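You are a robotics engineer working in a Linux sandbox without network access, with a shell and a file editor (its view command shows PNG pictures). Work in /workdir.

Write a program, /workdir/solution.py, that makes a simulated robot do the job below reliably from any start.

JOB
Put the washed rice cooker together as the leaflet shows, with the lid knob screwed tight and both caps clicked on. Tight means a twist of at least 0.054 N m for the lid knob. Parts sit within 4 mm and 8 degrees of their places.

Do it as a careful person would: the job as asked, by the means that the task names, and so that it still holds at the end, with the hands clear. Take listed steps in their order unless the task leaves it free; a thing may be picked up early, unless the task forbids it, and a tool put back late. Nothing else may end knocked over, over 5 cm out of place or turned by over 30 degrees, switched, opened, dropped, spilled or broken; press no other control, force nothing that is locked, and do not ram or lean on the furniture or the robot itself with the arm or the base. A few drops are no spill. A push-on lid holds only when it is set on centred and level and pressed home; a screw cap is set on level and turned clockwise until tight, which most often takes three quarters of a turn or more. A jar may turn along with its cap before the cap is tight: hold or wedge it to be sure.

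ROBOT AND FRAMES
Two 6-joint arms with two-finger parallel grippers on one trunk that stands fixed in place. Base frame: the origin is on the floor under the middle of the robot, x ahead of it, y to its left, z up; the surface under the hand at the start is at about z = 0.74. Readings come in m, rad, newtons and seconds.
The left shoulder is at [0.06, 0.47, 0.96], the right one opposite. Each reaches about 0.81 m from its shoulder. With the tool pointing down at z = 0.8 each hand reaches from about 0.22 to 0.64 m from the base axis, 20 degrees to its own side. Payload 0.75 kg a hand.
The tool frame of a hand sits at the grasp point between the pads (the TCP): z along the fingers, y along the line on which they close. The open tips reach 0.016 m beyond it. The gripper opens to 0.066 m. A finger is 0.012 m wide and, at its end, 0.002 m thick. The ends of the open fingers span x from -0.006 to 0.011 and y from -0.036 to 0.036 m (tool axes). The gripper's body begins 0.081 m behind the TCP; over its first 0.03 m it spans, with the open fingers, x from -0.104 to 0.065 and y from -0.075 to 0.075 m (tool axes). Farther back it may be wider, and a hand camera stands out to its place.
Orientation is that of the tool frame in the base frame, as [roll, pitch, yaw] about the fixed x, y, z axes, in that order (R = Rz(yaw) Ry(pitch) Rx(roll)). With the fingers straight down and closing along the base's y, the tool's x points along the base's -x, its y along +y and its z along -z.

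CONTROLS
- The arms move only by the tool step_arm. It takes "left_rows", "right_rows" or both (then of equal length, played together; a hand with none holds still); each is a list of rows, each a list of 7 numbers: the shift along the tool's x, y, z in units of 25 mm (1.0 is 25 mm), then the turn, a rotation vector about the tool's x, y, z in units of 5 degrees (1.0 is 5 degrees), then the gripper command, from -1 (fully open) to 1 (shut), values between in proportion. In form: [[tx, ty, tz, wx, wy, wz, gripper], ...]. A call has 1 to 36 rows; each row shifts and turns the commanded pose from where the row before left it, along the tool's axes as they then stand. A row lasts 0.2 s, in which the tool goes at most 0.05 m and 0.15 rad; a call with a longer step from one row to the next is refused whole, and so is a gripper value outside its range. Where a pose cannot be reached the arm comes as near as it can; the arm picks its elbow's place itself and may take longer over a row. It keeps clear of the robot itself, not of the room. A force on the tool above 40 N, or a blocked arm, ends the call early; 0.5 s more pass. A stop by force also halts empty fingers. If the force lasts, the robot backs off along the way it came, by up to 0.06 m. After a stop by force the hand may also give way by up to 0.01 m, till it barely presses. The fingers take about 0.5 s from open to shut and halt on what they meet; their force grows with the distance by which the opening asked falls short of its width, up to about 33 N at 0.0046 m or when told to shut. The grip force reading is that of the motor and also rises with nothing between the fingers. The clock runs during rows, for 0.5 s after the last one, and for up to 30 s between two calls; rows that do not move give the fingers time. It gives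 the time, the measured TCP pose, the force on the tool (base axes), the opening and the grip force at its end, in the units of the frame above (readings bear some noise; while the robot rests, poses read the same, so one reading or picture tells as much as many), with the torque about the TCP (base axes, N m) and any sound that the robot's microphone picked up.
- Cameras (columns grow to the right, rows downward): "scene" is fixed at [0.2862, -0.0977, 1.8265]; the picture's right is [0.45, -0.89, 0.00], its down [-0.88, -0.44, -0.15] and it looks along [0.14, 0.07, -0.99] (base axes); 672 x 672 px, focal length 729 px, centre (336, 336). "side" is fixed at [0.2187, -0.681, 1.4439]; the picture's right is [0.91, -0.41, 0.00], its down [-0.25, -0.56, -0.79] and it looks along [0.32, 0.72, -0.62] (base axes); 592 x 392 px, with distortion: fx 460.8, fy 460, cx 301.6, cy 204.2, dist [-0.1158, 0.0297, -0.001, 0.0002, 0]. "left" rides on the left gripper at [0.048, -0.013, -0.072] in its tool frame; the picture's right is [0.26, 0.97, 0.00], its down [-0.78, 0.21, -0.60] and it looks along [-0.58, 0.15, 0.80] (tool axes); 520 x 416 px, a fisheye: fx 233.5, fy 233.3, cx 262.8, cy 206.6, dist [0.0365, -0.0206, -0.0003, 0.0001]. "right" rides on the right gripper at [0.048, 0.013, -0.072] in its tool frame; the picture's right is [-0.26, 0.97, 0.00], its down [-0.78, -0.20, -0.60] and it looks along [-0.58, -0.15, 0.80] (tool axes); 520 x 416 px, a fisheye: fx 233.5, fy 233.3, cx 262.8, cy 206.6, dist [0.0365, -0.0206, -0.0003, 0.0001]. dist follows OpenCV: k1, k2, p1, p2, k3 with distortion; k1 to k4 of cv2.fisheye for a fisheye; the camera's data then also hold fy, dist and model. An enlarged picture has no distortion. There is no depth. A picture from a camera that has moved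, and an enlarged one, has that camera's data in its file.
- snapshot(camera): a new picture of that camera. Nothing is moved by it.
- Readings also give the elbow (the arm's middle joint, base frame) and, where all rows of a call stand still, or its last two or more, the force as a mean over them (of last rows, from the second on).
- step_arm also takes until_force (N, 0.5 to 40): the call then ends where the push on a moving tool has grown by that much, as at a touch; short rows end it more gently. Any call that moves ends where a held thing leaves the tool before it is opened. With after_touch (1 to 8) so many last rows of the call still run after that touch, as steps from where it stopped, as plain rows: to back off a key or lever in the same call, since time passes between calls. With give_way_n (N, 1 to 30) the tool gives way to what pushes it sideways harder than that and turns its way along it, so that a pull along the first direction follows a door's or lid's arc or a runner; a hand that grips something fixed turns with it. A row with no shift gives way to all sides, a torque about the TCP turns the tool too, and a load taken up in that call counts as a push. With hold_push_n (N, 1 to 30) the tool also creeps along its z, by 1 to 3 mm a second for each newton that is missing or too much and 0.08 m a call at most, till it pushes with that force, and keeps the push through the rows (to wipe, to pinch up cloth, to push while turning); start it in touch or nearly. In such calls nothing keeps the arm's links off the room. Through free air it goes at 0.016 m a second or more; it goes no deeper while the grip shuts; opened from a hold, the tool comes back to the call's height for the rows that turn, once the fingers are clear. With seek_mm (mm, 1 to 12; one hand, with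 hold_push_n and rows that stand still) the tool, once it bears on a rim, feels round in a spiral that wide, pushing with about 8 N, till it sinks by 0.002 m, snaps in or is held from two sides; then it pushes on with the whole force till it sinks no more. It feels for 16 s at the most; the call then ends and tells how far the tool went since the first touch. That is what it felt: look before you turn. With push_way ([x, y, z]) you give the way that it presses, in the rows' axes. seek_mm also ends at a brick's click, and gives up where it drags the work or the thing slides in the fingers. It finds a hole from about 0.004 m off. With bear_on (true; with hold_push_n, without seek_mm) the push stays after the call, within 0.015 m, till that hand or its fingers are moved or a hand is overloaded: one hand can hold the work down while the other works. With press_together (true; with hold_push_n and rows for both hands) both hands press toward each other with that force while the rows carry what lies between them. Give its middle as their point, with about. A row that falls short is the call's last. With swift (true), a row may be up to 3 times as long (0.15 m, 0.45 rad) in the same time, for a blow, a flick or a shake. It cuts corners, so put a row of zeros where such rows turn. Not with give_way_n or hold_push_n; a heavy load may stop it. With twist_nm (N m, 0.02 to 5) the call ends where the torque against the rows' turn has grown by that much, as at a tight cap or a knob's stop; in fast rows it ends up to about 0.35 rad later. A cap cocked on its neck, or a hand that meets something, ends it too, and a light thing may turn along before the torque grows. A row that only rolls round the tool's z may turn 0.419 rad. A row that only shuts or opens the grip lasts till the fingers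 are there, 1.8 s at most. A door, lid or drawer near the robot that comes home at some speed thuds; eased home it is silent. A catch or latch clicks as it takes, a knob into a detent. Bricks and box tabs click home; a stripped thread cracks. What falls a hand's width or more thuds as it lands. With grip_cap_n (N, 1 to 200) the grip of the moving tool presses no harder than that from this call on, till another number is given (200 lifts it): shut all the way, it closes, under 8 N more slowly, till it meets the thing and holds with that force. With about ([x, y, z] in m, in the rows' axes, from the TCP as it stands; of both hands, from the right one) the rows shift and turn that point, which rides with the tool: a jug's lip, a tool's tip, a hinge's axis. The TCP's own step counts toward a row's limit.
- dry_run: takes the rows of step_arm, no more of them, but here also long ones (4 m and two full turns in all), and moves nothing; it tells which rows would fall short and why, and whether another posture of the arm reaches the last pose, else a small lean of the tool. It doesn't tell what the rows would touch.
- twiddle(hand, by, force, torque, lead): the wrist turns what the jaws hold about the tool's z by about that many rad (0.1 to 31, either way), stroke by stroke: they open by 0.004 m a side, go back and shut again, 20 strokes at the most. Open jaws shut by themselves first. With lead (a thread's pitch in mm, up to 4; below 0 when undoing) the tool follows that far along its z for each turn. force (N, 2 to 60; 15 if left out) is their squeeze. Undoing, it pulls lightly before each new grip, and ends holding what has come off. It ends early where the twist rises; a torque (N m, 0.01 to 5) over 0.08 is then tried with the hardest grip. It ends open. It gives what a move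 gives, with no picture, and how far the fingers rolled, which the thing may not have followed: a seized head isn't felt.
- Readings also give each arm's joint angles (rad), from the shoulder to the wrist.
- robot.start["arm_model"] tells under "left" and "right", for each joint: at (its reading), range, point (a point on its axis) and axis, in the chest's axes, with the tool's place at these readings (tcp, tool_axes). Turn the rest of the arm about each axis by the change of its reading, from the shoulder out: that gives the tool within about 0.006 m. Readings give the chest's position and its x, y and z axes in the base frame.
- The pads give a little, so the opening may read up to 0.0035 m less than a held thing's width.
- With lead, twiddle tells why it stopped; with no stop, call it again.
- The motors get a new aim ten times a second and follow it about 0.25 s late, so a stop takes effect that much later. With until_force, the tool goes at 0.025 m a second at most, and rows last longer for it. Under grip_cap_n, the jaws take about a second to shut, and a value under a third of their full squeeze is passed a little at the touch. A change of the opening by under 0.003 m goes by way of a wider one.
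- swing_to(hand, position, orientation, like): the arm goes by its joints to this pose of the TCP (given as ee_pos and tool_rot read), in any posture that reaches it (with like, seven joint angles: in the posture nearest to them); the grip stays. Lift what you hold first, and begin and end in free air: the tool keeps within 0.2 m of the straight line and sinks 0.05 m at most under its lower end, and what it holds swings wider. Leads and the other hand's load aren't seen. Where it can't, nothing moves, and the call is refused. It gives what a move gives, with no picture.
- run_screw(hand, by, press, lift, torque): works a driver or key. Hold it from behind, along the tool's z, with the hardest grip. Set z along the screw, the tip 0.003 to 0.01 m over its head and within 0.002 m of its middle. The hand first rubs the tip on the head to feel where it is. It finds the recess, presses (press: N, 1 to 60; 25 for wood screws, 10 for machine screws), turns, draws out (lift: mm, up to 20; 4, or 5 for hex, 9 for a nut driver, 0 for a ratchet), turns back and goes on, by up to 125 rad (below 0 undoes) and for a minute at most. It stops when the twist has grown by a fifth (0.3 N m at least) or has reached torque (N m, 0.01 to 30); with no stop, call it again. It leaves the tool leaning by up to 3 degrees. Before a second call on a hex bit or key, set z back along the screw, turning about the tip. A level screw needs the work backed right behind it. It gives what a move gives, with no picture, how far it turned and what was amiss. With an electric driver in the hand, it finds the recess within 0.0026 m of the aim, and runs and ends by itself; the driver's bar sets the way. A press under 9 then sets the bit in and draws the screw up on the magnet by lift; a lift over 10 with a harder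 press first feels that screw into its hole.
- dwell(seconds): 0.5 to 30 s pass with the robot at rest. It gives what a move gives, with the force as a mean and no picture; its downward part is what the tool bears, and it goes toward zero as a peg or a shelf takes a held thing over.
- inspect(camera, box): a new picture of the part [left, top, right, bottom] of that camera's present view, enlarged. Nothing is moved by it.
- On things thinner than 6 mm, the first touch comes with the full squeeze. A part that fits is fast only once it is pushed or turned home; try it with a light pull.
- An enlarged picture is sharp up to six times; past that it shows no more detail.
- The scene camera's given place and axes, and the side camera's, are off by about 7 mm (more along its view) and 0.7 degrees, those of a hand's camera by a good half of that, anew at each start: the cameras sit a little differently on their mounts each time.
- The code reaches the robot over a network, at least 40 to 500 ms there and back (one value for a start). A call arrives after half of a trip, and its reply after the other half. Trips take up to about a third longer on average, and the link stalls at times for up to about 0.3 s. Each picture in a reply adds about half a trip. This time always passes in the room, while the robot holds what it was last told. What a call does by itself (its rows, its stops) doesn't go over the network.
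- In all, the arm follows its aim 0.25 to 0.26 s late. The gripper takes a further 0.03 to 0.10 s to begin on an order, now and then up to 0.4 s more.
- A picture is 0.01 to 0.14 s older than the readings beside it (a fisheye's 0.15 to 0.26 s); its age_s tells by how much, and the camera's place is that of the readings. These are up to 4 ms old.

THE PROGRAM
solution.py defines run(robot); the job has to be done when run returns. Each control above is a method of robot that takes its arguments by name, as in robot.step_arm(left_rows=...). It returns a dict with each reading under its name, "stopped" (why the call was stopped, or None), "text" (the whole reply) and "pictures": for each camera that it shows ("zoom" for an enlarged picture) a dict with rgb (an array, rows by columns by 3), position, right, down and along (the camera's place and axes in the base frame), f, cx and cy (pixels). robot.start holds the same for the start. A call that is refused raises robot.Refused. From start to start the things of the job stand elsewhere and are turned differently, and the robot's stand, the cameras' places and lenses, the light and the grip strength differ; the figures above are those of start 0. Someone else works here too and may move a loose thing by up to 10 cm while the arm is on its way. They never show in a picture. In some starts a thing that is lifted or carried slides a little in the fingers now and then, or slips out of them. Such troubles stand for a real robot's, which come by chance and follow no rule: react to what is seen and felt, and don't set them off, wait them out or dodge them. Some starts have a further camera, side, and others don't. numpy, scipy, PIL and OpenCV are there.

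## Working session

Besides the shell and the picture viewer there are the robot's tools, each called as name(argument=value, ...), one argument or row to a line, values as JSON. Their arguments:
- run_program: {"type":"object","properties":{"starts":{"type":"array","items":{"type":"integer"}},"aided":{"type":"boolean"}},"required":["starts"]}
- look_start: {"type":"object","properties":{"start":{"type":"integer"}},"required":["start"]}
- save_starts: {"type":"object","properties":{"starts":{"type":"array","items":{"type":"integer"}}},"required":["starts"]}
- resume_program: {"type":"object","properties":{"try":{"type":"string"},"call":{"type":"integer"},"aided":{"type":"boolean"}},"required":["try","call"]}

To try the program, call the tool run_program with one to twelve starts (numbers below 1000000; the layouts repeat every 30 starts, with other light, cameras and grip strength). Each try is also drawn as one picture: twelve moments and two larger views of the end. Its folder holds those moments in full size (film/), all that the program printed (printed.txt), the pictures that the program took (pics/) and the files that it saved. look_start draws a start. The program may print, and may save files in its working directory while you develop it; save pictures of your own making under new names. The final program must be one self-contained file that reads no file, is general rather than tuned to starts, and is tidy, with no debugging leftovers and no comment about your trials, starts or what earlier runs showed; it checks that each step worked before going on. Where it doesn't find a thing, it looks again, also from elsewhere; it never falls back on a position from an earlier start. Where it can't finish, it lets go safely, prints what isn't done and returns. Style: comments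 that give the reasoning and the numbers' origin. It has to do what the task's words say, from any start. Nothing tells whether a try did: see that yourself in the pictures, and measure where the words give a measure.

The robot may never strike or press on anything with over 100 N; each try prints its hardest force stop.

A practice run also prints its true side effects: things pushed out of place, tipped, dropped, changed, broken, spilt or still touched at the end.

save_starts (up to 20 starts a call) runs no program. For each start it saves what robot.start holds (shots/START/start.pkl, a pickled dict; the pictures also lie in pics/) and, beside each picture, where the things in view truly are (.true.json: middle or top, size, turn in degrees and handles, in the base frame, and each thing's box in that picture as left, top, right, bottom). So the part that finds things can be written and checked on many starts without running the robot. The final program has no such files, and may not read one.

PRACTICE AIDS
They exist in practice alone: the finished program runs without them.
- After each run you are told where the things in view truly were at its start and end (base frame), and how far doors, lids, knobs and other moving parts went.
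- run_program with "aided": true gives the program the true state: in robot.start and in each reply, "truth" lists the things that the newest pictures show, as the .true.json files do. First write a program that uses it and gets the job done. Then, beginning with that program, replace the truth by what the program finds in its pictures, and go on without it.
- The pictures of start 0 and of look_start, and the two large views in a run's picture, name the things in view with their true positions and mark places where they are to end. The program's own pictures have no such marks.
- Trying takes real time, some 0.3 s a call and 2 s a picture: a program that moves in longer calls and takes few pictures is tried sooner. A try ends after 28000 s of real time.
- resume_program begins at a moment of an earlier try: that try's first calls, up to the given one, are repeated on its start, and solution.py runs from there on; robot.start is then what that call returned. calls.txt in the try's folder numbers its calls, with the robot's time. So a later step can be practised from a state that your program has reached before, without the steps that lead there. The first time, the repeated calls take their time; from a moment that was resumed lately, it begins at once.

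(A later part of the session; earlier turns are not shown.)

```bash
cd /workdir && cat src/80_hands.py
```

```text
# ---------------------------------------------------------------- handling parts

FOOT = 38 * MM  # so far from its axis the cooker rocks; empty, it does so under 5 N on its switch
KNOB_HOLD = 17.5 * MM  # high on the knob, so that the fingers pass over the vent and its cap


class Hands(Survey):
    """Takes parts, sets them down, presses and turns them."""

    def hand_views(self, arm, point, radius, wide=False, load=None):
        """An enlarged picture of a ball, and the whole picture if that is asked for or the ball is too near."""
        close = arm.close_view(point, radius)
        wide = wide or not close or radius > 0.6 * norm(point - arm.eye_pose()[:3, 3])
        views = [view for view in (close, wide and arm.view()) if view]
        for view in views:
            view.screens += self.screens(point, load and load.name)
            view.screens += [(load.shape, view.tool @ load.pose)] if load else []
        return views

    def sight_part(self, arm, part, loose):
        """Finds a part anew with the camera of the hand over it. A loose one may lean or stand at another height."""
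        views = self.hand_views(arm, part.centre, part.radius + 0.014)
        spread = sizes([3, 3, 2 if loose else 0.6], [5 if loose else 0.4] * 2 + [0.1 if part.order > 2 else 6])
        spread = doubts(part.pose, frame(part.pose[:3, :3], part.centre) if part.order > 2 and tilt(part.pose) < 1 else
                        shift(part.centre), spread)
        fit = locate(views, part.shape, [part.pose], spread, 0.008, level=True)
        if fit.score < PLAIN:  # from above, the step from the board to the table is easily mistaken
            guesses = [raised(part.pose, step) for step in (-0.01, 0.01)]
            other = locate(views, part.shape, guesses, spread, 0.012, level=True)
            fit = other if other.score > fit.score + 0.12 else fit
        note('look', part.name, round(fit.score, 2), fit.count, gap(part.pose, fit.pose) * 1e3); mark(views, part.shape, fit.pose)
        if fit.score < SEEN:
            raise Trouble(f'the {part.name} is not where it should be')
        part.pose = either_way(views[0], part, fit.pose)

    def widest(self, tool, width, least):
        """The widest opening around a part that leaves the fingers room."""
        openings = np.minimum(width + np.linspace(WIDE_GAP, least, 5), OPEN)
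        free = np.array([clearance(tool[None], hand_balls(o), self.obstacles(), 2.5 * MM)[0] for o in openings])
        return openings[(free > free.max() - 0.3 * MM).argmax()]

    def come_over(self, arm, tool, load=None):
        for other in self.arms:
            if other is not arm:
                self.park(other)
        self.travel(arm, arm.solve(tool), load, pace=0.03 if load else 0.045)

    def take(self, part, move):
        """Lifts a part and gives it as it sits in the hand; None if a close look calls for another grasp."""
        arm, planned = move.arm, part.pose
        TAG[0] = 'pick'
        arm.opening = self.widest(move.pick, move.width, TIGHT_GAP)
        self.come_over(arm, backed(move.pick, 0.04))
        self.sight_part(arm, part, loose=not part.lies_flat)
        tool = part.pose @ move.grasp
        free = clearance(tool[None], hand_balls(move.width + TIGHT_GAP), self.obstacles(part.name))[0]
        if norm(gap(planned, part.pose)[3:]) > 12 * DEG or arm.room(arm.solve(tool)) < -0.03 or free < -1.5 * MM:
            return None
        arm.lower(tool, PAD, 0.5 * MM, within=1.2 * MM, way=way_out(tool))
        if part.name == 'lid':  # its stud is only 11 mm long, so the tips go right down to its foot
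            arm.sink(raised(tool, -1 * MM), PAD, 0)
        note('pick miss', arm.miss(tool, PAD) * 1e3)
        arm.grip(move.width)
        st(arm, 'shut')
        # Shutting centres the part between the pads and turns it square to them.
        off = gap(shift(PAD), inverse(tool) @ arm.pose() @ shift(PAD)) * [1, 0, 1, 0, 1, 0]
        held = part.at(inverse(move.grasp @ nudged(shift(PAD), off) @ shift(-PAD)))
        self.in_hand = arm, held, part.pose
        sunk = part.name == 'paddle' or norm(part.centre[:2] - self.home(part)[:2, 3]) < 0.02
        arm.line(raised(arm.pose(), max(0.03, sunk * part.depth + 0.015)), pace=0.012)
        st(arm, 'lifted')
        arm.check_hold(move.width)
        if part.name == 'lid':  # so short a hold has nothing to spare
            before = arm.pose() @ held.pose
            self.sight_held(self.hand_views(arm, before[:3, 3], part.radius, load=held), held)
            if (before - arm.pose() @ held.pose)[2, 3] > 4 * MM:
                raise Trouble('the lid has slid in the fingers')
        return held

    def sight_held(self, views, held):
        """Finds how the part sits in the fingers: it may have slid between the pads, or turned about their line."""
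        view = views[-1] if held.radius > 0.05 else views[0]
        pads = view.tool @ shift(PAD)

        def fit_from(dx, dz, angle, reaches=(20, 14, 9, 6, 4, 3)):
            pose = pads @ frame(turns(Y, angle * DEG), [dx * MM, 0, dz * MM]) @ shift(-PAD) @ held.pose
            return refine([view], held.shape, pose, doubts(pose, pads, sizes([1.5, 0.4, 1.5], [2, 5, 2])), reaches)

        fits = [fit_from(0, 0, 0), fit_from(0, 0, 0, (9, 6, 4, 3))]
        slid = [fit_from(*start) for start in itertools.product((0, -4, 4), (0, -4, 4), (0, -10, 10)) if any(start)]
        if max(fit.score for fit in fits + slid) < 0.4:
            starts = itertools.product((-9, -4, 0, 4, 9), (-9, 0, 5, 10), (-32, -20, 0, 20, 32))
            slid += [fit_from(*start) for start in starts]
        # Most parts don't slide, and few by much.
        fit = max(fits + slid, key=lambda f: f.evidence * (1.15 if f in fits else 1) /
                  (1 + (norm(gap(view.tool @ held.pose, f.pose)[3:]) / (22 * DEG)) ** 2))
        note('held', round(fits[0].score, 2), fits[0].count, round(fit.score, 2), fit.count, gap(held.pose, inverse(view.tool) @ fit.pose) * 1e3); mark([view], held.shape, fit.pose)
        if fit.score < SEEN:
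            raise Trouble(f'the {held.name} sits askew in the fingers')
        held.pose = inverse(view.tool) @ fit.pose
        for view in views:
            view.screens[-1] = (held.shape, view.tool @ held.pose)

    def sight_base(self, views, base):
        """How far the thing that will carry a part is seen from where it should be, as this arm has it."""
        wobble = 3 if base.name == 'paddle holder' else 0.5  # it hangs loosely on its tongue
        spread = sizes([2, 2, 1], [wobble, wobble, 0.01 if base.order > 2 else 1.5])
        spread = doubts(base.pose, shift(base.centre), spread)
        fit = refine(views, base.shape, base.pose, spread, (14, 9, 6, 4, 3))
        # The round ones are mostly hidden by what goes into them, and the stand is of the board's wood.
        plain = base.order <= 2 and base.name != 'stand' and fit.count > 60
        if plain and fit.score < SURE:
            pushed = locate(views, base.shape, [base.pose], spread, 0.01, level=True)
            fit = pushed if pushed.score > fit.score + 0.04 else fit
        note('base', base.name, round(fit.score, 2), fit.count, gap(base.pose, fit.pose) * 1e3); mark(views, base.shape, fit.pose)
        if plain and fit.score < SEEN:
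            raise Trouble(f'the {base.name} is not where it should be')
        return fit.pose @ inverse(base.pose) if fit.evidence > 3 else np.eye(4)

    def tipping(self, views, part):
        """How the cooker is seen to have tipped toward a part that presses on its side."""
        base = self.things[part.base]
        if base.name != 'cooker':
            return np.eye(4)
        pivot = base.pose @ spin(Z * heading(part.home[:3, 3])) @ shift(X * FOOT)
        poses = [pivot @ spin(Y * angle * DEG) @ inverse(pivot) @ base.pose for angle in (0, 3, 6, 10, 14)]
        spread = sizes([2, 2, 0.5], [0.5, 4, 1.5])
        fits = [refine(views, base.shape, pose, doubts(pose, pivot, spread), (14, 9, 6, 4, 3)) for pose in poses]
        note('tipping', *['%.2f/%.1f' % (f.score, tilt(f.pose) / DEG) for f in fits])
        return max(fits, key=lambda f: f.score).pose @ inverse(base.pose)

    def put(self, part, move, held):
        """Brings the held part over its goal, looks at both, and lets it down."""
        arm, goal = move.arm, move.goal
        fitting = norm((goal - self.home(part))[:3, 3]) < 0.01
        standing = part.name == 'paddle' and tilt(goal) < 1 and not fitting
        base, depth = self.things['stand' if standing else part.base], STAND_DEPTH * standing + part.depth * fitting
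        TAG[0] = 'put'
        for each in self.arms:
            each.heard = ''

        def look():
            arm.check_hold(move.width)
            low = carry(arm.pose() @ held.pose, held.middle * [1, 1, 0.3])
            views = self.hand_views(arm, low, part.radius + 0.025, depth > 0, held)
            self.sight_held(views, held)
            return views

        if fitting:
            self.tried[part.name] += 1
        self.come_over(arm, raised(goal @ inverse(held.pose), depth + 0.028), held)
        rocked = 0
        for attempt in range(7):
            arm.lower(goal @ inverse(held.pose), held.pose[:3, 3], depth + 0.014, within=3 * MM)
            views = look()
            aim = upright(self.sight_base(views, base) @ goal, depth) if depth else goal
            if fitting and part.base == 'lid':  # it lies loosely on the stack, and a try may have shifted it
                self.things['lid'].pose[:2, 3] += (aim - goal)[:2, 3]
                goal = shift((aim - goal)[:3, 3] * [1, 1, 0]) @ goal
            tool = aim @ inverse(held.pose)
            way = np.array([raised(goal @ inverse(held.pose), height) for height in (0, depth / 2, depth)])
            free = clearance(way, hand_balls(move.width), self.obstacles(part.name)).min()
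            note('room', arm.room(arm.solve(way)), 'free %.1f' % (free * 1e3), 'elbow %.2f' % arm.joints[2])
            if arm.room(arm.solve(way)).min() < -0.06 or free < -1 * MM:
                raise Trouble(f'the {part.name} has turned too far in the fingers')
            if self.seat(arm, tool, held.pose[:3, 3], depth, attempt):
                if not depth or part.name in STACK:
                    break
                # A part that was merely pushed back in the fingers, or has tipped the cooker, would fall off.
                place = self.tipping(look(), part) @ goal
                left = (inverse(place) @ arm.pose() @ held.pose)[:3, 3]
                note('left', left * 1e3)
                if left[2] < depth - 3 * MM and norm(left[:2]) < 12 * MM:
                    break
                rocked += 1
            arm.line(raised(tool, depth + 0.028), pace=0.012)
            if rocked > 2:
                raise Trouble(f'the {part.name} stays on top')
        else:
            raise Trouble(f'the {part.name} would not go in')
        part.pose, part.lies_flat = upright(arm.pose() @ held.pose, 0) if fitting else goal, not depth
        part.pose[2, 3] = goal[2, 3]
        self.let_go(arm, part, move.width)
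        TAG[0] = 'after'
        if not fitting or part.name != 'paddle':
            self.sight_part(arm, part, loose=depth > 0)
        elif not self.sight_paddle():
            raise Trouble('the paddle is not in its holder')

    def seat(self, arm, goal, foot, depth, attempt=0):
        """Lets a part down. If it meets a rim, it is lifted and tried again a little aside. Tells whether it is in."""
        # A picture tells least along its line of sight, so the search is widest that way. Long parts have more play.
        sight, deep = turns(Z, heading(goal[:3, 3] - arm.eye_pose(goal)[:3, 3])), depth >= STAND_DEPTH
        stride = np.array([0.7, 0.4, 0]) * MM * (2 if deep else 1)
        height, wedged = depth, 0
        for peck in (0, 2 * attempt + 1, 2 * attempt + 2):
            aside = turns(Z, 2.4 * peck)[:, 0] * np.sqrt(peck)  # turns of the golden angle cover a disc evenly
            aim = shift(sight @ (aside * stride)) @ goal
            if depth < 0.012:
                height = max(height, depth)  # a cap is lifted clear, so that it drags nothing along
            within = 0.5 * MM if depth < 0.012 or peck else 1 * MM
            arm.lower(aim, foot, height + 2.5 * MM, within, floor=min(height, depth) - 2.5 * MM)
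            note('peck', peck, (aim - goal)[:2, 3] * 1e3, 'hover', arm.miss(aim, foot) * 1e3)
            height = arm.sink(aim, foot, depth - 3 * MM)
            wedged += height < depth - (12 if deep else 4) * MM  # less than that may be the arm's own give
            if height < 3 * MM or wedged > 2 or not depth:
                return True
        return False

    def let_go(self, arm, part, width):
        opening = self.widest(arm.pose(), width, DROP_GAP)
        if part.name == 'paddle':  # on the holder's sloping floor it would rock and topple, so it is let down in steps
            for step in np.arange(width + 2 * MM, opening - 3 * MM, 3.2 * MM):
                arm.set_fingers(step)
        arm.set_fingers(opening)
        self.in_hand = None
        st(arm, 'open')
        top = carry(part.pose, part.shape.skin)[:, 2].max() - carry(arm.pose(), PAD)[2]
        arm.line(backed(arm.pose(), max(0.04, top + 0.015)), pace=0.012)

    def press(self, cap):
        """Presses on a cap with the shut fingertips, harder and harder till it snaps."""
        # The switch stands out beyond the foot of the light cooker, which tips unless the push is drawn inward.
        outer = cap.base == 'cooker'
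        if outer:
            self.check_cooker()
        inward = self.things['cooker'].pose[:3, 0] * 1.2 * MM * outer
        spot = (2 * outer, 0, cap.high[2] / MM + 7.7)  # the tips reach 7.7 mm below the pads' middle
        presser = Part(cap.name, cap.shape, cap.base, (0, 0, 0), 0, 1, [(spot, axis, 0, 0) for axis in around(12)])
        place = self.home(cap)
        place[2, 3] += 1.4 * MM  # so high a cap stands until it snaps
        moves = cheapest([station(self.arms, presser, place, 0.02)] * 2, self.obstacles(cap.name), most=1)
        if not moves:
            raise Trouble(f'the {cap.name} is out of reach')
        arm, tool = moves[0].arm, moves[0].pick
        note('press', desc(moves[0]))
        TAG[0] = 'press'
        arm.opening = 0.004
        self.come_over(arm, raised(tool, 0.03))
        arm.lower(tool, PAD, 2 * MM, within=1.2 * MM)
        for push in range(4, 23, 3):
            miss = arm.miss(tool, PAD) * [1, 1, 0, 1, 1, 1]
            miss[:3] += inward * (push > 4)
            arm.creep(miss, PAD, push=push)
            note('push', push, arm.miss(tool, PAD) * 1e3); st(arm)
            if 'snap' in arm.heard or arm.miss(tool, PAD)[2] > 6 * MM:  # so low, the cooker tips or the tips slid off
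                break
        arm.line(raised(arm.pose(), 0.04), pace=0.006)
        if 'snap' not in arm.heard:
            raise Trouble(f'the {cap.name} did not click')
        cap.pose = self.home(cap)

    def sweep(self, point):
        """The arm and the poses of the widest stroke about a point, anticlockwise and 3 degrees apart.

        The knob is too far off for a hand that points straight down, so the hand leans and swings round it.
        """
        best = -np.inf, None, None
        for arm, lean in itertools.product(self.arms, np.arange(20, 66, 5) * DEG):
            courses = heading(point - carry(arm.origin, arm.shoulder)) + np.arange(-60, 61, 3) * DEG
            tools = tool_pose(point, courses, lean) @ shift(-PAD)
            able = np.minimum(*[arm.room(arm.solve(raised(tools, height))) for height in (0, 0.02)]) > 0.1
            able &= clearance(tools, hand_balls(0.044), self.obstacles('lid knob', 'lid', 'vent cap')) > 0.008
            first, last = np.flatnonzero(np.r_[True, ~able[:21]])[-1], 20 + np.flatnonzero(np.r_[~able[20:], True])[0]
            if (last - first) * 3 * DEG - 0.6 * lean > best[0] and last - first > 3:
                best = (last - first) * 3 * DEG - 0.6 * lean, arm, tools[first:last]
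        if best[1] is None:
            raise Trouble('the knob is out of reach')
        return best[1:]

    def turn_knob(self, angle, push):
        """Turns the knob stroke by stroke under a push, and leads it to the cooker's axis. Gives the hand's turn."""
        knob = self.things['lid knob']
        point = np.r_[self.things['cooker'].pose[:2, 3], knob.home[2, 3] + KNOB_HOLD]
        arm, tools = self.sweep(point)
        span = (len(tools) - 1) * 3 * DEG
        strokes = max(int(np.ceil(abs(angle) / span)), 1)
        middle = spin(Z * span / 2) @ shift(-point) @ tools[0]
        path = frame(turns(Z, np.linspace(-0.5, 0.5, len(tools)) * angle / strokes), point) @ middle
        note('strokes', arm.name, strokes, angle / strokes / DEG, 'lean', 180 - tilt(path[0]) / DEG)
        arm.opening, turned = 0.044, 0.0
        self.come_over(arm, raised(path[0], 0.03))
        # Shutting takes the knob to the middle between the fingers, so the arm's error that way has to be known.
        astray, seen, across = (knob.pose[:3, 3] - point) * [1, 1, 0], knob.at(knob.pose), path[0][:3, 1]
        if strokes == 1:
            self.sight_part(arm, seen, loose=True)
        error = across * ((seen.centre - knob.centre) @ across)
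        path, point = shift(error) @ path, point + error
        for stroke in range(strokes):
            if stroke:
                arm.follow(arm.solve(raised(path[::-1], 6 * MM)))
            miss = arm.lower(shift(astray) @ path[0], PAD, 1 * MM, within=1.5 * MM)
            arm.grip(0.032)
            before = arm.pose()
            hub, astray = carry(inverse(before), point + astray) * [1, 0, 1], 0 * astray
            arm.creep(np.zeros(6), PAD, push=push)
            st(arm, 'push')
            arm.follow(arm.solve(raised(path[1:], -miss[2])), pace=0.024 if abs(angle) > 0.5 else 0.006, push=push)
            st(arm, 'turn')
            for _ in range(3 * (strokes == 1 and push > 0)):
                miss = np.r_[(point - carry(arm.pose(), hub)) * [1, 1, 0], gap(arm.pose(), path[-1])[3:]]
                note('   centre', miss * 1e3)
                if norm(miss[:3]) > 0.8 * MM:
                    arm.creep(miss, hub, push=4, gain=0.8)
            turned += gap(before, arm.pose())[5]
            arm.opening = 0.044  # the fingers are quicker than the arm, so they are off before the push is
            arm.follow([arm.joints])
        arm.line(raised(arm.pose(), 0.03), pace=0.012)
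        return turned
```

```bash
cd /workdir && cat src/75_survey.py; cat src/50_things.py
```

```text
# ---------------------------------------------------------------- finding the parts

class Survey(Cell):
    """Knows where the parts are."""

    def __init__(self, robot):
        super().__init__(robot)
        self.parts = make_parts()
        self.things.update({part.name: part for part in self.parts})
        self.in_hand = None  # the arm, the part as it sits in it, and where it was taken from
        self.tried = collections.Counter()  # how often a hand has brought each part to the cooker

    def home(self, part):
        """Where the part belongs, given where the thing that carries it is."""
        base = self.things[part.base]
        return upright(base.pose @ inverse(base.home) @ part.home, part.depth)

    def seated(self, part):
        if part.pose is None or part.name not in self.tried:
            return False
        off = part.offset(part.pose, self.home(part))
        if part.name == 'paddle':  # it has room to lean by 10 degrees, so its middle is what counts
            astray = norm(part.centre - carry(self.things['cooker'].pose @ part.home, part.middle)) / MM
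            count = self.tried[part.name]
            return astray < (3.2 + 0.3 * count if count <= FREE_TRIES else 8) and norm(off[3:5]) < 5.3 * DEG
        free_to_turn = part.name == 'lid' and self.seated(self.things['lid knob'])
        return (norm(off[:2]) < 6 * MM and -4 * MM < off[2] < part.proud + 3.5 * MM and norm(off[3:5]) < 10 * DEG and
                (abs(off[5]) < 7.5 * DEG or free_to_turn))

    def settle(self, part):
        """A seated part's height is known better than a picture tells it. A round one is turned like its base."""
        home = self.home(part)
        if part.name != 'paddle holder':
            part.pose = upright(part.pose, 0)
        if part.order > 2:
            part.pose[:3, :3] = home[:3, :3]
        part.pose[2, 3] = home[2, 3]

    def screens(self, point, *without):
        return [(t.shape, t.pose) for t in self.obstacles('table', 'board', 'trunk', *without)
                if norm(t.centre - point) < t.radius + 0.15]

    def clear_view(self, point=None, radius=None):
        for arm in self.arms:
            self.park(arm)
        return self.scene_view(point, radius)

    def look_from(self, point, side):
        """Brings a hand's camera high over the things to see a point from about that side, and gives the arm."""
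        best = -np.inf, None, None
        for arm in self.arms:
            course = heading(point - carry(arm.origin, arm.shoulder))
            places = point * [1, 1, 0] + [(0.05 * i, 0.05 * j, 0.25) for i in range(-4, 5) for j in range(-4, 5)]
            poses = np.array([tool_pose(place, course + swing * DEG, lean * DEG) for place in places
                              for swing in range(-90, 181, 90) for lean in (-20, 0, 25)])
            joints, eyes = arm.solve(poses), arm.eye_pose(poses)
            sight = unit(point - eyes[:, :3, 3])
            able = (arm.room(joints) > 0.15) & (dot(sight, eyes[:, :3, 2]) > 0.75)
            for aside in np.array([0 * X, X, -X, Y, -Y]) * 0.04:  # it must show well clear of the fingers
                able &= ~finger_screen(OPEN).hides(arm.eye_pose(np.eye(4))[:3, 3], carry(inverse(poses), point) + aside)
            rays = point - sight[:, None] * np.arange(0.03, 0.2, 0.01)[:, None]
            free = clearance(shift(rays.reshape(-1, 3)), np.zeros((1, 4)), self.obstacles('board', 'table', 'trunk'))
            blocked = free.reshape(len(rays), -1).min(1) < 0.01
            worth = np.where(able, np.minimum(-sight @ side, 0.5) - 0.05 * norm(joints - arm.joints) - blocked, -np.inf)
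            best = max(best, (worth.max(), arm, joints[worth.argmax()]), key=lambda b: b[0])
        _, arm, joints = best
        if arm is None:
            raise Trouble('no hand can look there')
        self.park(self.arms[arm is self.arms[0]])
        arm.opening = OPEN
        self.travel(arm, joints)
        return arm

    def eyes(self):
        """Ways to take pictures: from above, and then from the hands over several places on the board."""
        yield self.clear_view
        for x, y in itertools.product((-0.2, 0.05), (-0.22, 0.22)):
            yield self.look_from(np.array([x, y, 0]), -unit(np.array([x, y, 0]))).close_view

    def level(self, part, eye, spot):
        """The height of any other thing that the line of sight to a spot meets, or 0."""
        points = eye + (spot - eye) * ((np.arange(0.18, 0.002, -MM) - eye[2]) / (spot - eye)[2])[:, None]
        met = clearance(shift(points), np.zeros((1, 4)), self.obstacles(part.name, 'trunk')) < 0
        return points[met.argmax(), 2] * met.any()

    def search(self, part, eye, known):
        """Looks for a part at the patches of its colour and at the known poses. Gives the best fit and its picture."""
        whole = eye()
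        white, best = white_of(whole, self.things['cooker']), (Fit(None, 0.0, None, 0), None)
        places = spots(whole, part, white, self.obstacles(part.name, 'board', 'table', 'trunk'))
        astray = part.radius * (0.65 if part.name == 'paddle' else 0.25) + 0.003  # a spot may be on blade or handle
        for spot in places[:2] + [carry(pose, part.middle) for pose in known] + places[2:]:
            view = eye(spot, max(0.08 * norm(whole.eye - spot), part.radius + 0.025, part.radius + astray))
            if view is None:
                continue
            view.screens += self.screens(spot, part.name)
            guesses = lying(part, view.eye, spot, self.level(part, view.eye, spot))
            guesses += [(pose, doubts(pose, shift(carry(pose, part.middle)), sizes([3, 3, 1], [3, 3, 5])))
                        for pose in known]
            fit = match(view, part, guesses, white, astray)
            twin = self.things.get({'lid': 'steam basket', 'steam basket': 'lid'}.get(part.name))
            if twin and twin.pose is None:  # these two have the same outline
                if match(view, twin, lying(twin, view.eye, spot, 0), white, 0.02).score > fit.score:
                    continue
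            note('search', part.name, spot * 1e3, round(fit.score, 2))
            best = max(best, (fit, view), key=lambda b: b[0].score)
            if fit.score > PLAIN:
                break
        return best

    def search_all(self, part, known):
        """Searches from above and then from the hands, till the part is seen surely. Gives the fit and its picture."""
        best = Fit(None, 0.0, None, 0), None
        for eye in self.eyes():
            best = max(best, self.search(part, eye, known), key=lambda b: b[0].score)
            if best[0].score > (SEEN if part.name == 'paddle' else SURE):  # the paddle shows little against the wood
                break
        return best

    def find(self, part):
        """Finds a part wherever it is."""
        known = [self.home(part)] if part.name in self.tried else []
        if part.name == 'paddle':
            if known and self.sight_paddle() or 'stand' not in self.things and self.find_stand():
                return
            known = [raised(self.things['stand'].pose, 2 * MM)] if 'stand' in self.things else []
        part.pose = None
        fit, view = self.search_all(part, known)
        if fit.score < SEEN:
            raise Trouble(f'the {part.name} is nowhere to be seen')
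        pose = fit.pose
        mark([view], part.shape, pose)
        if part.name == 'lid':
            pose = find_turn(view, pose, inverse(part.home) @ self.things['vent cap'].home, vent_shape()).pose
        part.pose = either_way(view, part, pose)
        if part.name in ('switch cap', 'lid knob', 'vent cap') and not self.seated(part):
            part.pose = self.find_hole(part, view)
        lowest = carry(part.pose, part.shape.skin)[:, 2].min()
        part.lies_flat = lowest < 1 * MM and abs(part.pose[2, :3]).max() > np.cos(2 * DEG)

    def find_stand(self):
        """The paddle in its stand shows more edges than either does alone. Tells whether they were found."""
        both = Thing('paddle', paddle_shape(stood=True))
        both.rests, both.order = [np.eye(3)], 2
        fit, view = self.search_all(both, [])
        if fit.score > SEEN:
            mark([view], both.shape, fit.pose)
            self.things['stand'] = Thing('stand', stand_shape(), fit.pose)
            self.things['paddle'].pose = raised(fit.pose, 2 * MM)
        return fit.score > SEEN

    def find_hole(self, part, view):
        """The caps and the knob have the same outline on several of their sides. Only their hole tells which it is."""
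        count = 4 if part.name == 'switch cap' else 2
        poses = [rolled(part, part.pose, 2 * np.pi * k / count) for k in range(count)]
        poses.sort(key=lambda pose: unit(view.eye - part.centre) @ pose[:3, 2])  # by how well the hole would show
        poses.sort(key=lambda pose: pose[2, 2] > 0.6)
        for pose in poses[:-1]:
            seen, place = view, pose
            if unit(pose[:3, 3] - view.eye) @ pose[:3, 2] < 0.25:
                seen = self.look_from(pose[:3, 3], -pose[:3, 2]).close_view(part.centre, part.radius + 0.015)
                place = locate([seen], part.shape, [pose], sizes([3, 3, 1], [1, 1, 2]), 0.008).pose
            note('hole', part.name, pose[:3, 2], 'sight %.2f' % (unit(pose[:3, 3] - seen.eye) @ pose[:3, 2]), 'dark %.2f' % darkness(seen, part, place)); mark([seen], part.shape, place)
            if darkness(seen, part, place) > 0.12:  # a hole gives 0.17 (in the shade) to 1, a plain face under 0.08
                return pose
        return poses[-1]

    def still_there(self, part):
        """Looks from above whether a part is where it was."""
        view = self.clear_view(part.centre, max(0.083, part.radius + 0.025))
        if view is None:
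            return False
        view.screens = self.screens(part.centre)
        spread = doubts(part.pose, shift(part.centre), sizes([2, 2, 0.1], [0.2, 0.2, 1]))
        fit = locate([view], part.shape, [part.pose], spread, 0.003, level=True)
        note('check', part.name, round(fit.score, 2), gap(part.pose, fit.pose) * 1e3); mark([view], part.shape, fit.pose)
        if fit.score > SEEN:
            part.pose = fit.pose
        return fit.score > SEEN

    def check(self, part):
        if part.pose is None or not self.still_there(part):
            self.find(part)

    def strayed(self, part):
        """Tells whether a fitted part has left its place and is clearly seen at another."""
        if part.name == 'paddle':
            return not (self.sight_paddle() and self.seated(part))
        pose = part.pose
        if not self.still_there(part):
            fit, _ = self.search(part, self.clear_view, [pose])
            if fit.score > SURE and norm(carry(fit.pose, part.middle) - part.centre) > 0.015:
                return True
        part.pose = pose
        return False

    def check_cooker(self):
        """The cooker is light and may have been shifted, with all that sits on it."""
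        cooker = self.things['cooker']
        riders = [part for part in self.parts if self.seated(part)]
        spread, fits = sizes([5, 5, 0.01], [0.01, 0.01, 5]), []
        for radius, yaws in ((0.01, [0]), (0.12, range(-180, 180, 10))):
            view = self.clear_view(cooker.centre, 0.13 + radius)
            view.screens = [(part.shape, part.pose) for part in riders if radius < 0.1]
            guesses = [cooker.pose @ spin(Z * yaw * DEG) for yaw in yaws]
            fits.append(locate([view], cooker.shape, guesses, spread, radius, 3 + len(yaws) // 3, level=True))
            note('cooker', round(fits[-1].score, 2), gap(np.eye(4), fits[-1].pose) * 1e3)
            fit = max(fits, key=lambda f: f.score)
            if fit.score > 0.33:
                break
        if fit.score < SEEN:
            raise Trouble('the cooker is not to be seen')
        for part in riders:
            part.pose = fit.pose @ inverse(cooker.pose) @ part.pose
        cooker.pose = fit.pose

    def sight_paddle(self):
        """Tells whether the paddle is in its holder, and finds how it leans there.

        Its edges run so near the holder's that an empty one may pass for it. But that is green inside.
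        """
        paddle, holder = self.things['paddle'], self.things['paddle holder']
        mouth = carry(holder.pose, np.array([(x, y, 42) for x in range(-20, 21, 4) for y in (-3, 0, 3)]) * MM)
        paddle.pose, spread = self.home(paddle), sizes([1.5, 1.5, 0.5], [1.5, 1.5, 2])
        for by_hand in (False, True):
            eye = self.look_from(holder.centre, -0.9 * holder.pose[:3, 1]).close_view if by_hand else self.clear_view
            view = eye(paddle.centre, 0.1)
            view.screens += self.screens(paddle.centre)
            green = view.coloured(COLOURS[holder.name], white_of(view, self.things['cooker']))
            note('green', sample(green, view.pixels(mouth)).mean())
            if sample(green, view.pixels(mouth)).mean() > 0.7:  # it is 1 when empty, and 0.3 at most otherwise
                paddle.pose = None
                return False
            fit = max((refine([view], paddle.shape, paddle.pose @ spin(X * lean * DEG), spread, (9, 6, 4, 3))
                       for lean in range(-4, 11, 2)), key=lambda f: f.score)
            note('paddle', round(fit.score, 2), gap(paddle.pose, fit.pose) * 1e3); mark([view], paddle.shape, fit.pose)
            if fit.score > 0.3:
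                paddle.pose, paddle.lies_flat = fit.pose, False
                break
        return True

    def sight_lid(self):
        """Finds the lid on the cooker from above: its middle by the knob, and its turn by the vent or its cap."""
        lid, knob, cap = (self.things[name] for name in ('lid', 'lid knob', 'vent cap'))
        capped, vent = self.seated(cap), inverse(lid.home) @ cap.home

        def sight(view):
            fit = locate([view], knob.shape, [knob.pose], sizes([4, 4, 0.01], [0.01] * 3), 0.012, level=True)
            if fit.score < SEEN:
                raise Trouble('the knob is not on the lid')
            centred = shift((fit.pose - lid.pose)[:3, 3] * [1, 1, 0]) @ lid.pose
            mark([view], knob.shape, fit.pose)
            return find_turn(view, centred, vent, cap.shape if capped else vent_shape())

        found = sight(self.clear_view(knob.centre, 0.08))
        knob.pose[:2, 3] = lid.pose[:2, 3] = found.pose[:2, 3]
        note('lid', round(found.score, 2), heading(found.pose[:3, 0]) / DEG)
        # Seen from the side, the vent is lost in the lid's glare and comes out some degrees off.
        if found.score < SURE or unit(self.scene_lens.eye - knob.centre)[2] < 0.75:
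            close = sight(self.look_from(knob.centre, 0.52 * Z).close_view(knob.centre, 0.06))
            note('lid close', round(close.score, 2), heading(close.pose[:3, 0]) / DEG)
            found = close if close.score > SEEN else found
            knob.pose[:2, 3] = lid.pose[:2, 3] = found.pose[:2, 3]
        if found.score < SEEN:
            raise Trouble('the vent is not to be seen')
        lid.pose[:3, :3] = found.pose[:3, :3]
        if capped:
            cap.pose = lid.pose @ vent


def find_turn(view, pose, place, shape):
    """The turn about its own axis at which a round thing shows a small shape that sits at a place on it."""
    poses = pose @ frame(turns(Z, np.arange(0, 360, 3) * DEG))
    worth = [view.strength(*view.edges(shape, p @ place)[2:], 1.5).sum() for p in poses]
    pose = poses[np.argmax(worth)]
    spread = doubts(pose @ place, pose, sizes([0.5, 0.5, 0.1], [0.1, 0.1, 5]))
    fit = refine([view], shape, pose @ place, spread, (8, 5, 3, 3))
    fit.pose = pose @ spin(Z * heading(carry(inverse(pose), fit.pose[:3, 3])))
    return fit


# ---------------------------------------------------------------- the things
# The world's origin is the middle of the cooker's foot, with x from its switch to its back and z up.
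# All sizes (mm) were measured in the cameras' pictures. A part's own axes are those of the world when it is in place.

def cooker_shape():
    shape = Shape().lathe([(0, 0), (72, 0), (80.2, 20), (80.2, 99.1, 0), (78.9, 105, 0), (66.8, 105, 0), (63.9, 102, 0),
                           (63.9, 49.5), (59.7, 49.5, 0), (0, 49.5)], count=128)
    shape.block(cuboid(-110, -70, -30.3, 30.3, 17.7, 42.2), 2)  # the switch's panel
    shape.block(cuboid(-97.5, -95.3, -7.2, 7.2, 42.2, 52), 0.3, spacing=1)  # the switch's blade
    shape.block(cuboid(-24, 24, 84.8, 117, 46.5, 65.5), 0.4, hollow=cuboid(-21.1, 21.1, 87.8, 114, 50, 65.5))  # tray
    shape.block(cuboid(-14, 14, -95, -76, 41, 50), 0.8)  # the tongue's foot
    tongue = [(-7.9, 50), (7.9, 50), (7.9, 74.1), (5.15, 78.2), (-5.15, 78.2), (-7.9, 74.1)]
    return shape.block([[(x, y, z) for x, z in tongue] for y in (-89.6, -86)], 0.3, spacing=1)


def with_board(shape):
    return shape.block(cuboid(-230, 100, -310, 310, -10, 0), 1, spacing=6)


def switch_cap_shape():
    return Shape().block(cuboid(-7.5, 7.5, -13, 13, 0, 14.6), 0.7, cuboid(-1.75, 1.75, -7.8, 7.8, 0, 10), spacing=0.8)


def cup_shape():
    return Shape().block(cuboid(-20, 20, -12, 12, 0, 38), 0.4, cuboid(-17, 17, -9, 9, 4, 38), spacing=1.2)


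def pot_shape():
    return Shape().lathe([(0, 0), (60.3, 0, 1), (60.3, 75), (66, 75, 0), (66, 78, 0), (58.2, 78, 0), (58.2, 3), (0, 3)],
                         count=96)


def basket_shape():
    return Shape().lathe([(0, 0), (56.1, 0, 0), (56.1, 23.7), (66, 23.7, 0), (66, 27, 0), (53.4, 27, 0), (53.4, 4),
                          (8, 4), (8, 36, 1.5), (0, 36)], count=96)


def lid_shape():
    shape = Shape().lathe([(0, 0), (51.5, 0), (51.5, 6), (67, 6, 0), (67, 10, 0), (53.9, 10, 0), (32, 20), (12.2, 24.5),
                           (12.2, 27, 0.5), (0, 27)], count=96)
    shape.lathe([(2.55, 26), (2.55, 38, 0.8), (0, 38)], count=16)  # the stud
    vent = [(10, 14), (10, 23, 0.5), (5.6, 23), (5.6, 32, 0.3), (3, 32, 0), (3, 27)]
    return shape.lathe(vent, at=(37.5, 0), count=32)


def vent_shape():
    """The lid's vent alone, from the height at which its cap sits."""
    return Shape().lathe([(10, -9), (10, 0, 0.5), (5.6, 0), (5.6, 9, 0.3), (3, 9, 0), (3, 4)], count=32)


def knob_shape():
    return Shape().lathe([(3.3, 14), (3.3, 0, 0), (16, 0, 0.5), (16, 22, 3.3), (0, 22)], count=64)


def vent_cap_shape():
    return Shape().lathe([(6, 10), (6, 0, 0), (9.5, 0, 0.5), (9.5, 14, 1), (0, 14)], count=48)


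def holder_shape():
    shape = Shape().block(cuboid(-28, 28, -10, 10, 0, 42), 0.4, cuboid(-25, 25, -7, 7, 4, 42), spacing=1.2)
    return shape.block(cuboid(-11.6, 11.6, 10, 18, 0, 30), 0.4, cuboid(-8.6, 8.6, 10.01, 15, 0, 30), spacing=1.2)


def paddle_shape(stood=False):
    blade, handle = [(17.3, 0), (23, 13.5), (23, 45), (9, 69.5)], [(9, 69.5), (10.5, 139), (8.8, 143.2), (4.5, 145)]
    shape = stand_shape() if stood else Shape()
    for side in (blade, handle):
        outline = side + [(-x, z) for x, z in side[::-1]]
        shape.block([[(x, y, z + 2 * stood) for x, z in outline] for y in (-4.5, 4.5)], 1.5)
    return shape


def stand_shape():
    return Shape().block(cuboid(-30.3, 30.3, -11.3, 11.3, 0, 32), 0.4, cuboid(-24.5, 24.5, -5.8, 5.8, 2, 32))
```

```bash
cd /workdir && sed -n 150,350p src/40_arm.py; grep -n "FREE_TRIES" src/*.py
```

```text
        outward = turns(Z, self.sign * joints[..., 0])[..., 0]
        return np.stack([dot(p - self.shoulder, outward) for p in (elbow, wrist, tool[..., :3, 3])], -1)

    def sag(self, joints):
        return (self.reaches(joints) @ SAG_PER_M)[..., None] * SHOULDER

    def play(self, joints):
        return PLAY + PLAY_PER_SAG * self.sag(joints)

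    def strain(self, joints, push):
        """The further lead of the shoulder that presses the hand down by so many newtons."""
        return push * self.reaches(joints)[..., 2:] / SHOULDER_STIFFNESS * SHOULDER

    def row(self, step=np.zeros(6)):
        return [*map(float, step[:3] / 0.025), *map(float, step[3:] / (5 * DEG)), float(1 - 2 * self.opening / OPEN)]

    def send(self, rows, **options):
        for first in range(0, len(rows), 36):
            self.take_reading(self.robot.step_arm(**{self.name + '_rows': rows[first:first + 36]}, **options))
            self.heard += ' '.join(line for line in self.reply['text'].splitlines() if line.startswith('heard'))
            self.heard = self.heard.split('pop')[-1]  # a cap snaps as it goes on, and pops as it comes off again
            if self.reply['stopped'] or 'out of reach' in self.reply['text']:
                self.lead = self.sag(self.joints)  # both set the aim to the reading
                raise Trouble(self.reply['stopped'] or 'the arm fell short')

    def follow(self, path, pace=0.045, rest=2, push=0.0, **options):
        """Goes through the joint postures of the path, at most `pace` metres a row, making up for the joints' play."""
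        start, self.balked = self.joints, 0.0
        path = np.vstack([start, np.clip(path, self.low - 0.06 * ELBOW, self.high)])
        path = np.vstack([start] + [np.linspace(a, b, int(abs(b - a).max() / 0.02) + 2)[1:]
                                    for a, b in zip(path, path[1:])])
        turned, slacks = start, [np.clip(self.lead / self.play(start), -1, 1)]
        for joints in path[1:]:
            moved = abs(joints - turned) > 3e-4
            slacks.append(np.where(moved, np.sign(joints - turned), slacks[-1]))
            turned = np.where(moved, joints, turned)
        aims = path + self.play(path) * slacks + self.strain(path, push)
        self.drive(np.vstack([start + self.lead, aims[1:]]), pace, rest, **options)
        play = self.play(self.joints)
        self.lead = np.where(SHOULDER * push, self.lead, np.clip(self.lead, -play, play))
        # A shoulder that has just moved freely is at the end of its play, however wide that is here.
        way, since = slacks[-1][1], np.flatnonzero(np.r_[True, np.array(slacks)[1:, 1] != slacks[-1][1]])[-1]
        asked, went = way * (path[-1, 1] - path[since, 1]), way * (self.joints[1] - path[since, 1])
        if not push and went > max(2e-3, min(0.5 * asked, 0.008)):
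            self.lead[1] = way * play[1]

    def drive(self, aims, pace, rest, **options):
        """Leads the joints' aims through these postures, of which the first is the present aim."""
        last, aims = aims[-1], aims - self.sag(aims)
        poses = self.links(aims)[2]
        steps = np.array([gap(a, b) for a, b in zip(poses, poses[1:])])
        cost = np.max([norm(steps[:, :3]) / pace, norm(steps[:, 3:]) / min(0.14, 6 * pace),
                       abs(np.diff(aims, axis=0)).max(1) / 0.2], 0)
        way = np.r_[0, np.cumsum(cost + 1e-9)]
        # The first and the last row of a long way are half as long, which spares what is carried a jolt.
        sizes = np.ones(int(np.ceil(way[-1]))) if way[-1] < 3 else np.r_[0.5, np.ones(int(way[-1])), 0.5]
        marks = np.r_[0, np.cumsum(sizes)] / sizes.sum() * way[-1]
        poses = self.links(np.column_stack([np.interp(marks, way, column) for column in aims.T]))[2]
        rows = [self.row(gap(np.eye(4), inverse(a) @ b)) for a, b in zip(poses, poses[1:])]
        self.send(rows + [self.row()] * rest, **options)
        self.lead = last - self.joints

    def rates(self, point):
        """The step (see nudged) of a point of the tool for each radian of each joint, as columns."""
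        poses = self.pose(self.joints + np.vstack([np.zeros(6), 1e-5 * np.eye(6)])) @ shift(point)
        return np.column_stack([gap(poses[0], pose) for pose in poses[1:]]) / 1e-5

    def miss(self, goal, point):
        return gap(self.pose() @ shift(point), goal @ shift(point))

    def creep(self, miss, point, far=False, push=0.0, gain=1.0):
        """Adds to the joints' aims what makes up a small miss (see nudged) of a point of the tool.

        The shoulder has so much play that it serves only to come down from afar and to press by `push` newtons.
        The other joints do the rest at the cost of a slight tilt: a degree weighs as much as half a millimetre.
        """
        weights = np.array([1, 1, 0.35] + [0.1 if far else 0.03] * 3)
        rates = weights[:, None] * self.rates(point)
        for free in (1 - SHOULDER * (not far), 1 - SHOULDER):
            damped = np.vstack([rates * free, 0.012 * np.eye(6)])
            change = np.linalg.lstsq(damped, np.r_[weights * miss, np.zeros(6)], rcond=None)[0]
            if change[1] >= 0:
                break
        play = self.play(self.joints)
        lead = np.where(abs(change) > 3e-4, np.sign(change) * play, self.lead)
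        if push or change[1] > 3e-4:
            lead[1] = (play + self.strain(self.joints, push))[1]
        else:  # an idle shoulder's aim is drawn back into its play, where the robot's own unrest can't move it
            lead[1] = min(lead[1], play[1] - 0.008)
        step = np.where(SHOULDER, 1, gain) * change + PLAY_SHARE * (lead - self.lead)
        height, asked = carry(self.pose(), point)[2], -gain * miss[2]
        self.drive(self.joints + self.lead + np.outer([0, 1], step), 0.008, 2)
        went = height - carry(self.pose(), point)[2]
        self.lead, self.balked = lead, max(self.balked * (went < 0.4 * abs(asked)) + asked - max(went, 0), 0)

    def ease(self, point):
        """Takes back the steps down that the hand could not follow, and with them its push."""
        if self.balked > 2 * MM:
            self.creep(np.r_[Z * self.balked, 0, 0, 0], point)

    def lower(self, goal, point, height=0.0, within=0.8 * MM, way=Z, floor=-np.inf):
        """Comes down along a way, in ever shorter steps, till a point of the tool is that high over its goal.

        Every step lands a millimetre or so off by chance, so less is asked after some. A point that gets
        below the height `floor` has slipped into its place, and is left there.
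        """
        for count in range(12):
            miss = self.miss(goal, point)
            above, aside, slack = -miss[2] - height, miss[:3] - way * miss[2], max(0.25 + 0.15 * count, 1)
            near = max(abs(above) / (1.5 * MM), norm(aside) / within) < slack and norm(miss[3:]) < 4 * DEG
            if near or -miss[2] < floor:
                break
            if self.balked > 0.012:
                self.ease(point)
                raise Trouble('something is in the way')
            far = above > 4 * MM
            miss[:3] = aside - way * (min(0.6 * above, 0.03) if far else above)
            self.creep(miss, point, far, gain=0.8)
        return self.miss(goal, point)

    def sink(self, goal, point, free):
        """Goes down till a point of the tool is at its place or rests on something, and gives the height left.

        Below the height `free` nothing is expected before the goal, so the steps are longer there.
        """
        for count in range(24):
            miss = self.miss(goal, point)
            height = -miss[2]
            if height < 1 * MM or self.balked > 6 * MM:
                break
            far = 7 * MM < height < free and self.balked < 4 * MM
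            miss[2] = -min(0.6 * height, 0.01) if far else -min(height + 1 * MM, 3.5 * MM)
            if count < 4 and height > free + 3 * MM and norm(miss[:2]) > 1.2 * MM:
                miss[2] = 0  # so far aside it would land on the rim
            self.creep(miss, point, far)
            note('   sink', self.miss(goal, point) * 1e3, 'balk %.1f' % (self.balked * 1e3), 'Fz', self.reply[self.name + '_contact_force'][2])
        self.ease(point)
        return height

    def line(self, pose, **options):
        """Goes straight to the pose."""
        here = self.pose()
        self.follow(self.solve(between(here, pose, int(norm(gap(here, pose)[:3]) / 0.01) + 1)), **options)

    def set_fingers(self, opening, **options):
        self.opening = float(np.clip(opening, 0, OPEN))
        self.send([self.row()] * 2, **options)

    def check_hold(self, width):
        """The pads give by up to 3.5 mm; empty fingers shut to almost nothing, and press just as hard."""
        apart = max(width - 4.5 * MM, 0.8 * MM) < self.width < width + 2.5 * MM
        if not apart or self.reply[self.name + '_grasp_force'] < 10:
            raise Trouble('the fingers do not hold it')

    def grip(self, width):
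        self.set_fingers(0)
        if self.reply[self.name + '_grasp_force'] < 20:  # the gripper is sometimes slow to begin
            self.set_fingers(0)
        self.check_hold(width)

    # -- the hand's camera

    def eye_pose(self, tool=None):
        return (self.pose() if tool is None else tool) @ self.mount @ self.camera

    def view(self, box=None):
        """A picture, placed by the arm's model."""
        if box is None:
            reply = self.robot.snapshot(camera=self.name)
        else:
            reply = self.robot.inspect(camera=self.name, box=[int(b) for b in box])
        view = View(reply['pictures'][self.name if box is None else 'zoom'])
        view.pose, view.tool = self.eye_pose(), self.pose()
        view.screens = [(finger_screen(self.width), view.tool)]
        return view

    def close_view(self, point=None, radius=None):
        """An enlarged picture of a ball in the world, if it is in view. Without a ball, the whole picture."""
        if point is None:
            return self.view()
        self.lens.pose = self.eye_pose()
        box = self.lens.box_around(point, radius)
        return None if box is None else self.view(box)

    def find_fingers(self):
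        """The camera sits a few millimetres off on its mount; the fingers in its pictures tell how."""
        views, shapes = [], []
        for opening in (0.028, OPEN):
            self.set_fingers(opening)
            view = self.view(FINGER_BOX)
            view.pose, view.screens = inverse(self.pose()) @ view.pose, []
            views.append(view)
            shapes.append(finger_edges(self.width))
        spread = [6 * MM] * 3 + [0.4 * DEG] * 3
        starts = [pose for depth in range(-16, 17, 4) for _, pose in
                  slides(views[0], shapes[0], shift(unit(PAD - views[0].eye) * depth * MM), 14 * MM, 2)]
        fit = max((refine(views, shapes, start, spread, (20, 14, 9, 6, 4, 3), np.eye(4)) for start in starts),
                  key=lambda f: f.score)
        if fit.score > 0.4:
            self.mount = inverse(fit.pose) @ self.mount
        note(self.name, 'fingers', fit.score, gap(np.eye(4), self.mount) * 1e3)
src/70_plan.py:52:FREE_TRIES = 4  # to make the paddle stand free in its holder, before it is left to lean on the outer wall
src/75_survey.py:27:            return astray < (3.2 + 0.3 * count if count <= FREE_TRIES else 8) and norm(off[3:5]) < 5.3 * DEG
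src/90_job.py:40:            goal = shift(inward * (1 if self.tried[part.name] < FREE_TRIES else -1) * MM) @ goal
```

```bash
cd /workdir && ls runs | grep "^05[23]"; for d in runs/053*; do echo $d; grep "RESULT\|left\|peck\|=====\|TROUBLE\|base\|held" $d/notes.txt | cut -c1-200 | head -70; done
```

```text
052_start153
053_start153
runs/053_start153
[3 10s] ===== paddle Rw9:44@0>45@0
[18 37s] held 0.43 119 0.43 119 [-0.  -1.3  2.  20.5  9.1 -2.1]
[18 37s] base paddle holder 0.57 18 [-0.2 -0.9 -0.   0.3  9.6  0.4]
[23 44s] peck 0 [0. 0.] hover [ -0.6  -0.5 -41.4   4.3  -1.7   4.4]
[28 51s] peck 1 [-1.1 -0.2] hover [ -0.   -0.1 -20.9   2.   -0.4   4.5]
[37 69s] peck 2 [ 0.8 -0.8] hover [ -0.2   0.2 -19.6   4.6  -2.4   1.7]
[44 85s] held 0.42 120 0.42 120 [-0.4  0.6 -0.  -7.6 -3.1 -0.8]
[44 85s] left [ 1.3 -1.8  0.2]
[52 108s] RESULT False paddle [   0. -104.  126.] t 1 holder [ -1. -97.  71.] t 1 seen [   0.5 -103.8  126.5] [ 1.2 -0.  -1.3]
[54 127s] RESULT later [   0. -104.  126.] t 1 seen [   0.5 -103.8  126.5]
[54 127s] ===== paddle Lw9:44@0>45@0
[68 156s] held 0.5 259 0.5 259 [ -4.   -0.5   3.3   0.1 -56.3  -8.7]
[68 156s] base paddle holder 0.61 322 [  0.3  -2.1  -1.  -23.3  -8.3   2.7]
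[70 161s] peck 0 [0. 0.] hover [  0.1   0.5 -42.8   5.8   5.6   1.9]
[82 181s] held 0.48 207 0.48 208 [ 1.7 -0.2 -2.  -1.  23.8 -2.2]
[82 181s] left [-2.6 -0.1 -0.3]
[90 198s] RESULT True paddle [   0. -101.  126.] t 2 holder [  0. -97.  71.] t 1 seen [   0.1 -100.8  126.4] [ 1.7 -0.1 -1.2]
[92 214s] RESULT later [   0. -101.  126.] t 2 seen [   0.2 -100.9  126.4]
[92 214s] ===== paddle Lw9:45@0>45@0
[111 245s] held 0.5 257 0.5 257 [ -4.8  -0.    3.9  -3.  -71.2  -4.9]
[111 245s] base paddle holder 0.62 338 [  0.1  -2.1  -1.2 -17.5  -5.7   7.5]
[117 254s] peck 0 [0. 0.] hover [  0.4  -0.4 -41.8  -2.   -3.8   2. ]
[126 271s] held 0.41 230 0.46 203 [ 1.1 -0.5 -1.8  5.9 22.6  0.7]
[126 271s] left [-2.4 -1.9 -0.1]
[134 295s] RESULT False paddle [  -1. -105.  126.] t 3 holder [  0. -97.  71.] t 2 seen [  -0.7 -104.6  126.4] [ 2.7 -0.2  0.1]
[136 309s] RESULT later [  -1. -105.  126.] t 3 seen [  -0.6 -104.6  126.4]
[136 309s] ===== paddle Rw9:45@2>45@0
[155 335s] held 0.49 255 0.49 255 [ -1.2   0.3   0.5  18.4 -19.5  22.5]
[155 335s] base paddle holder 0.56 344 [ 0.8 -1.2 -0.4 -9.5 -9.8  6.6]
[159 340s] peck 0 [0. 0.] hover [ -0.   -0.1 -40.9   9.8  -6.9   2.4]
[168 360s] held 0.46 214 0.46 214 [ 3.7  1.  -4.3 -8.9 50.   4.4]
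[168 360s] left [-4.7 -0.7  1. ]
[176 377s] RESULT False paddle [   3. -104.  126.] t 2 holder [  1. -97.  71.] t 2 seen [   2.3 -103.3  126.4] [2.5 0.9 1.3]
[178 392s] RESULT later [   3. -104.  126.] t 2 seen [   2.2 -103.3  126.4]
[178 392s] ===== paddle Rw9:44@3>45@0
[195 417s] held 0.57 247 0.58 247 [ -2.5  -0.    1.7  11.4 -39.7  11.2]
[195 417s] base paddle holder 0.55 350 [ 1.8 -1.2 -0.2 -9.6 -8.5 13.3]
[199 424s] peck 0 [0. 0.] hover [  0.    0.1 -41.5  -0.5  -1.8   2. ]
[208 440s] held 0.46 202 0.46 210 [ 1.6  0.3 -1.6 -5.1 20.4 -1.2]
[208 440s] left [-0.5 -1.5  0.7]
[216 455s] RESULT False paddle [   1. -104.  126.] t 3 holder [  1. -97.  71.] t 2 seen [   1.  -103.8  126.4] [2.4 0.2 0.6]
[218 470s] RESULT later [   1. -104.  126.] t 3 seen [   1.  -103.8  126.4]
```

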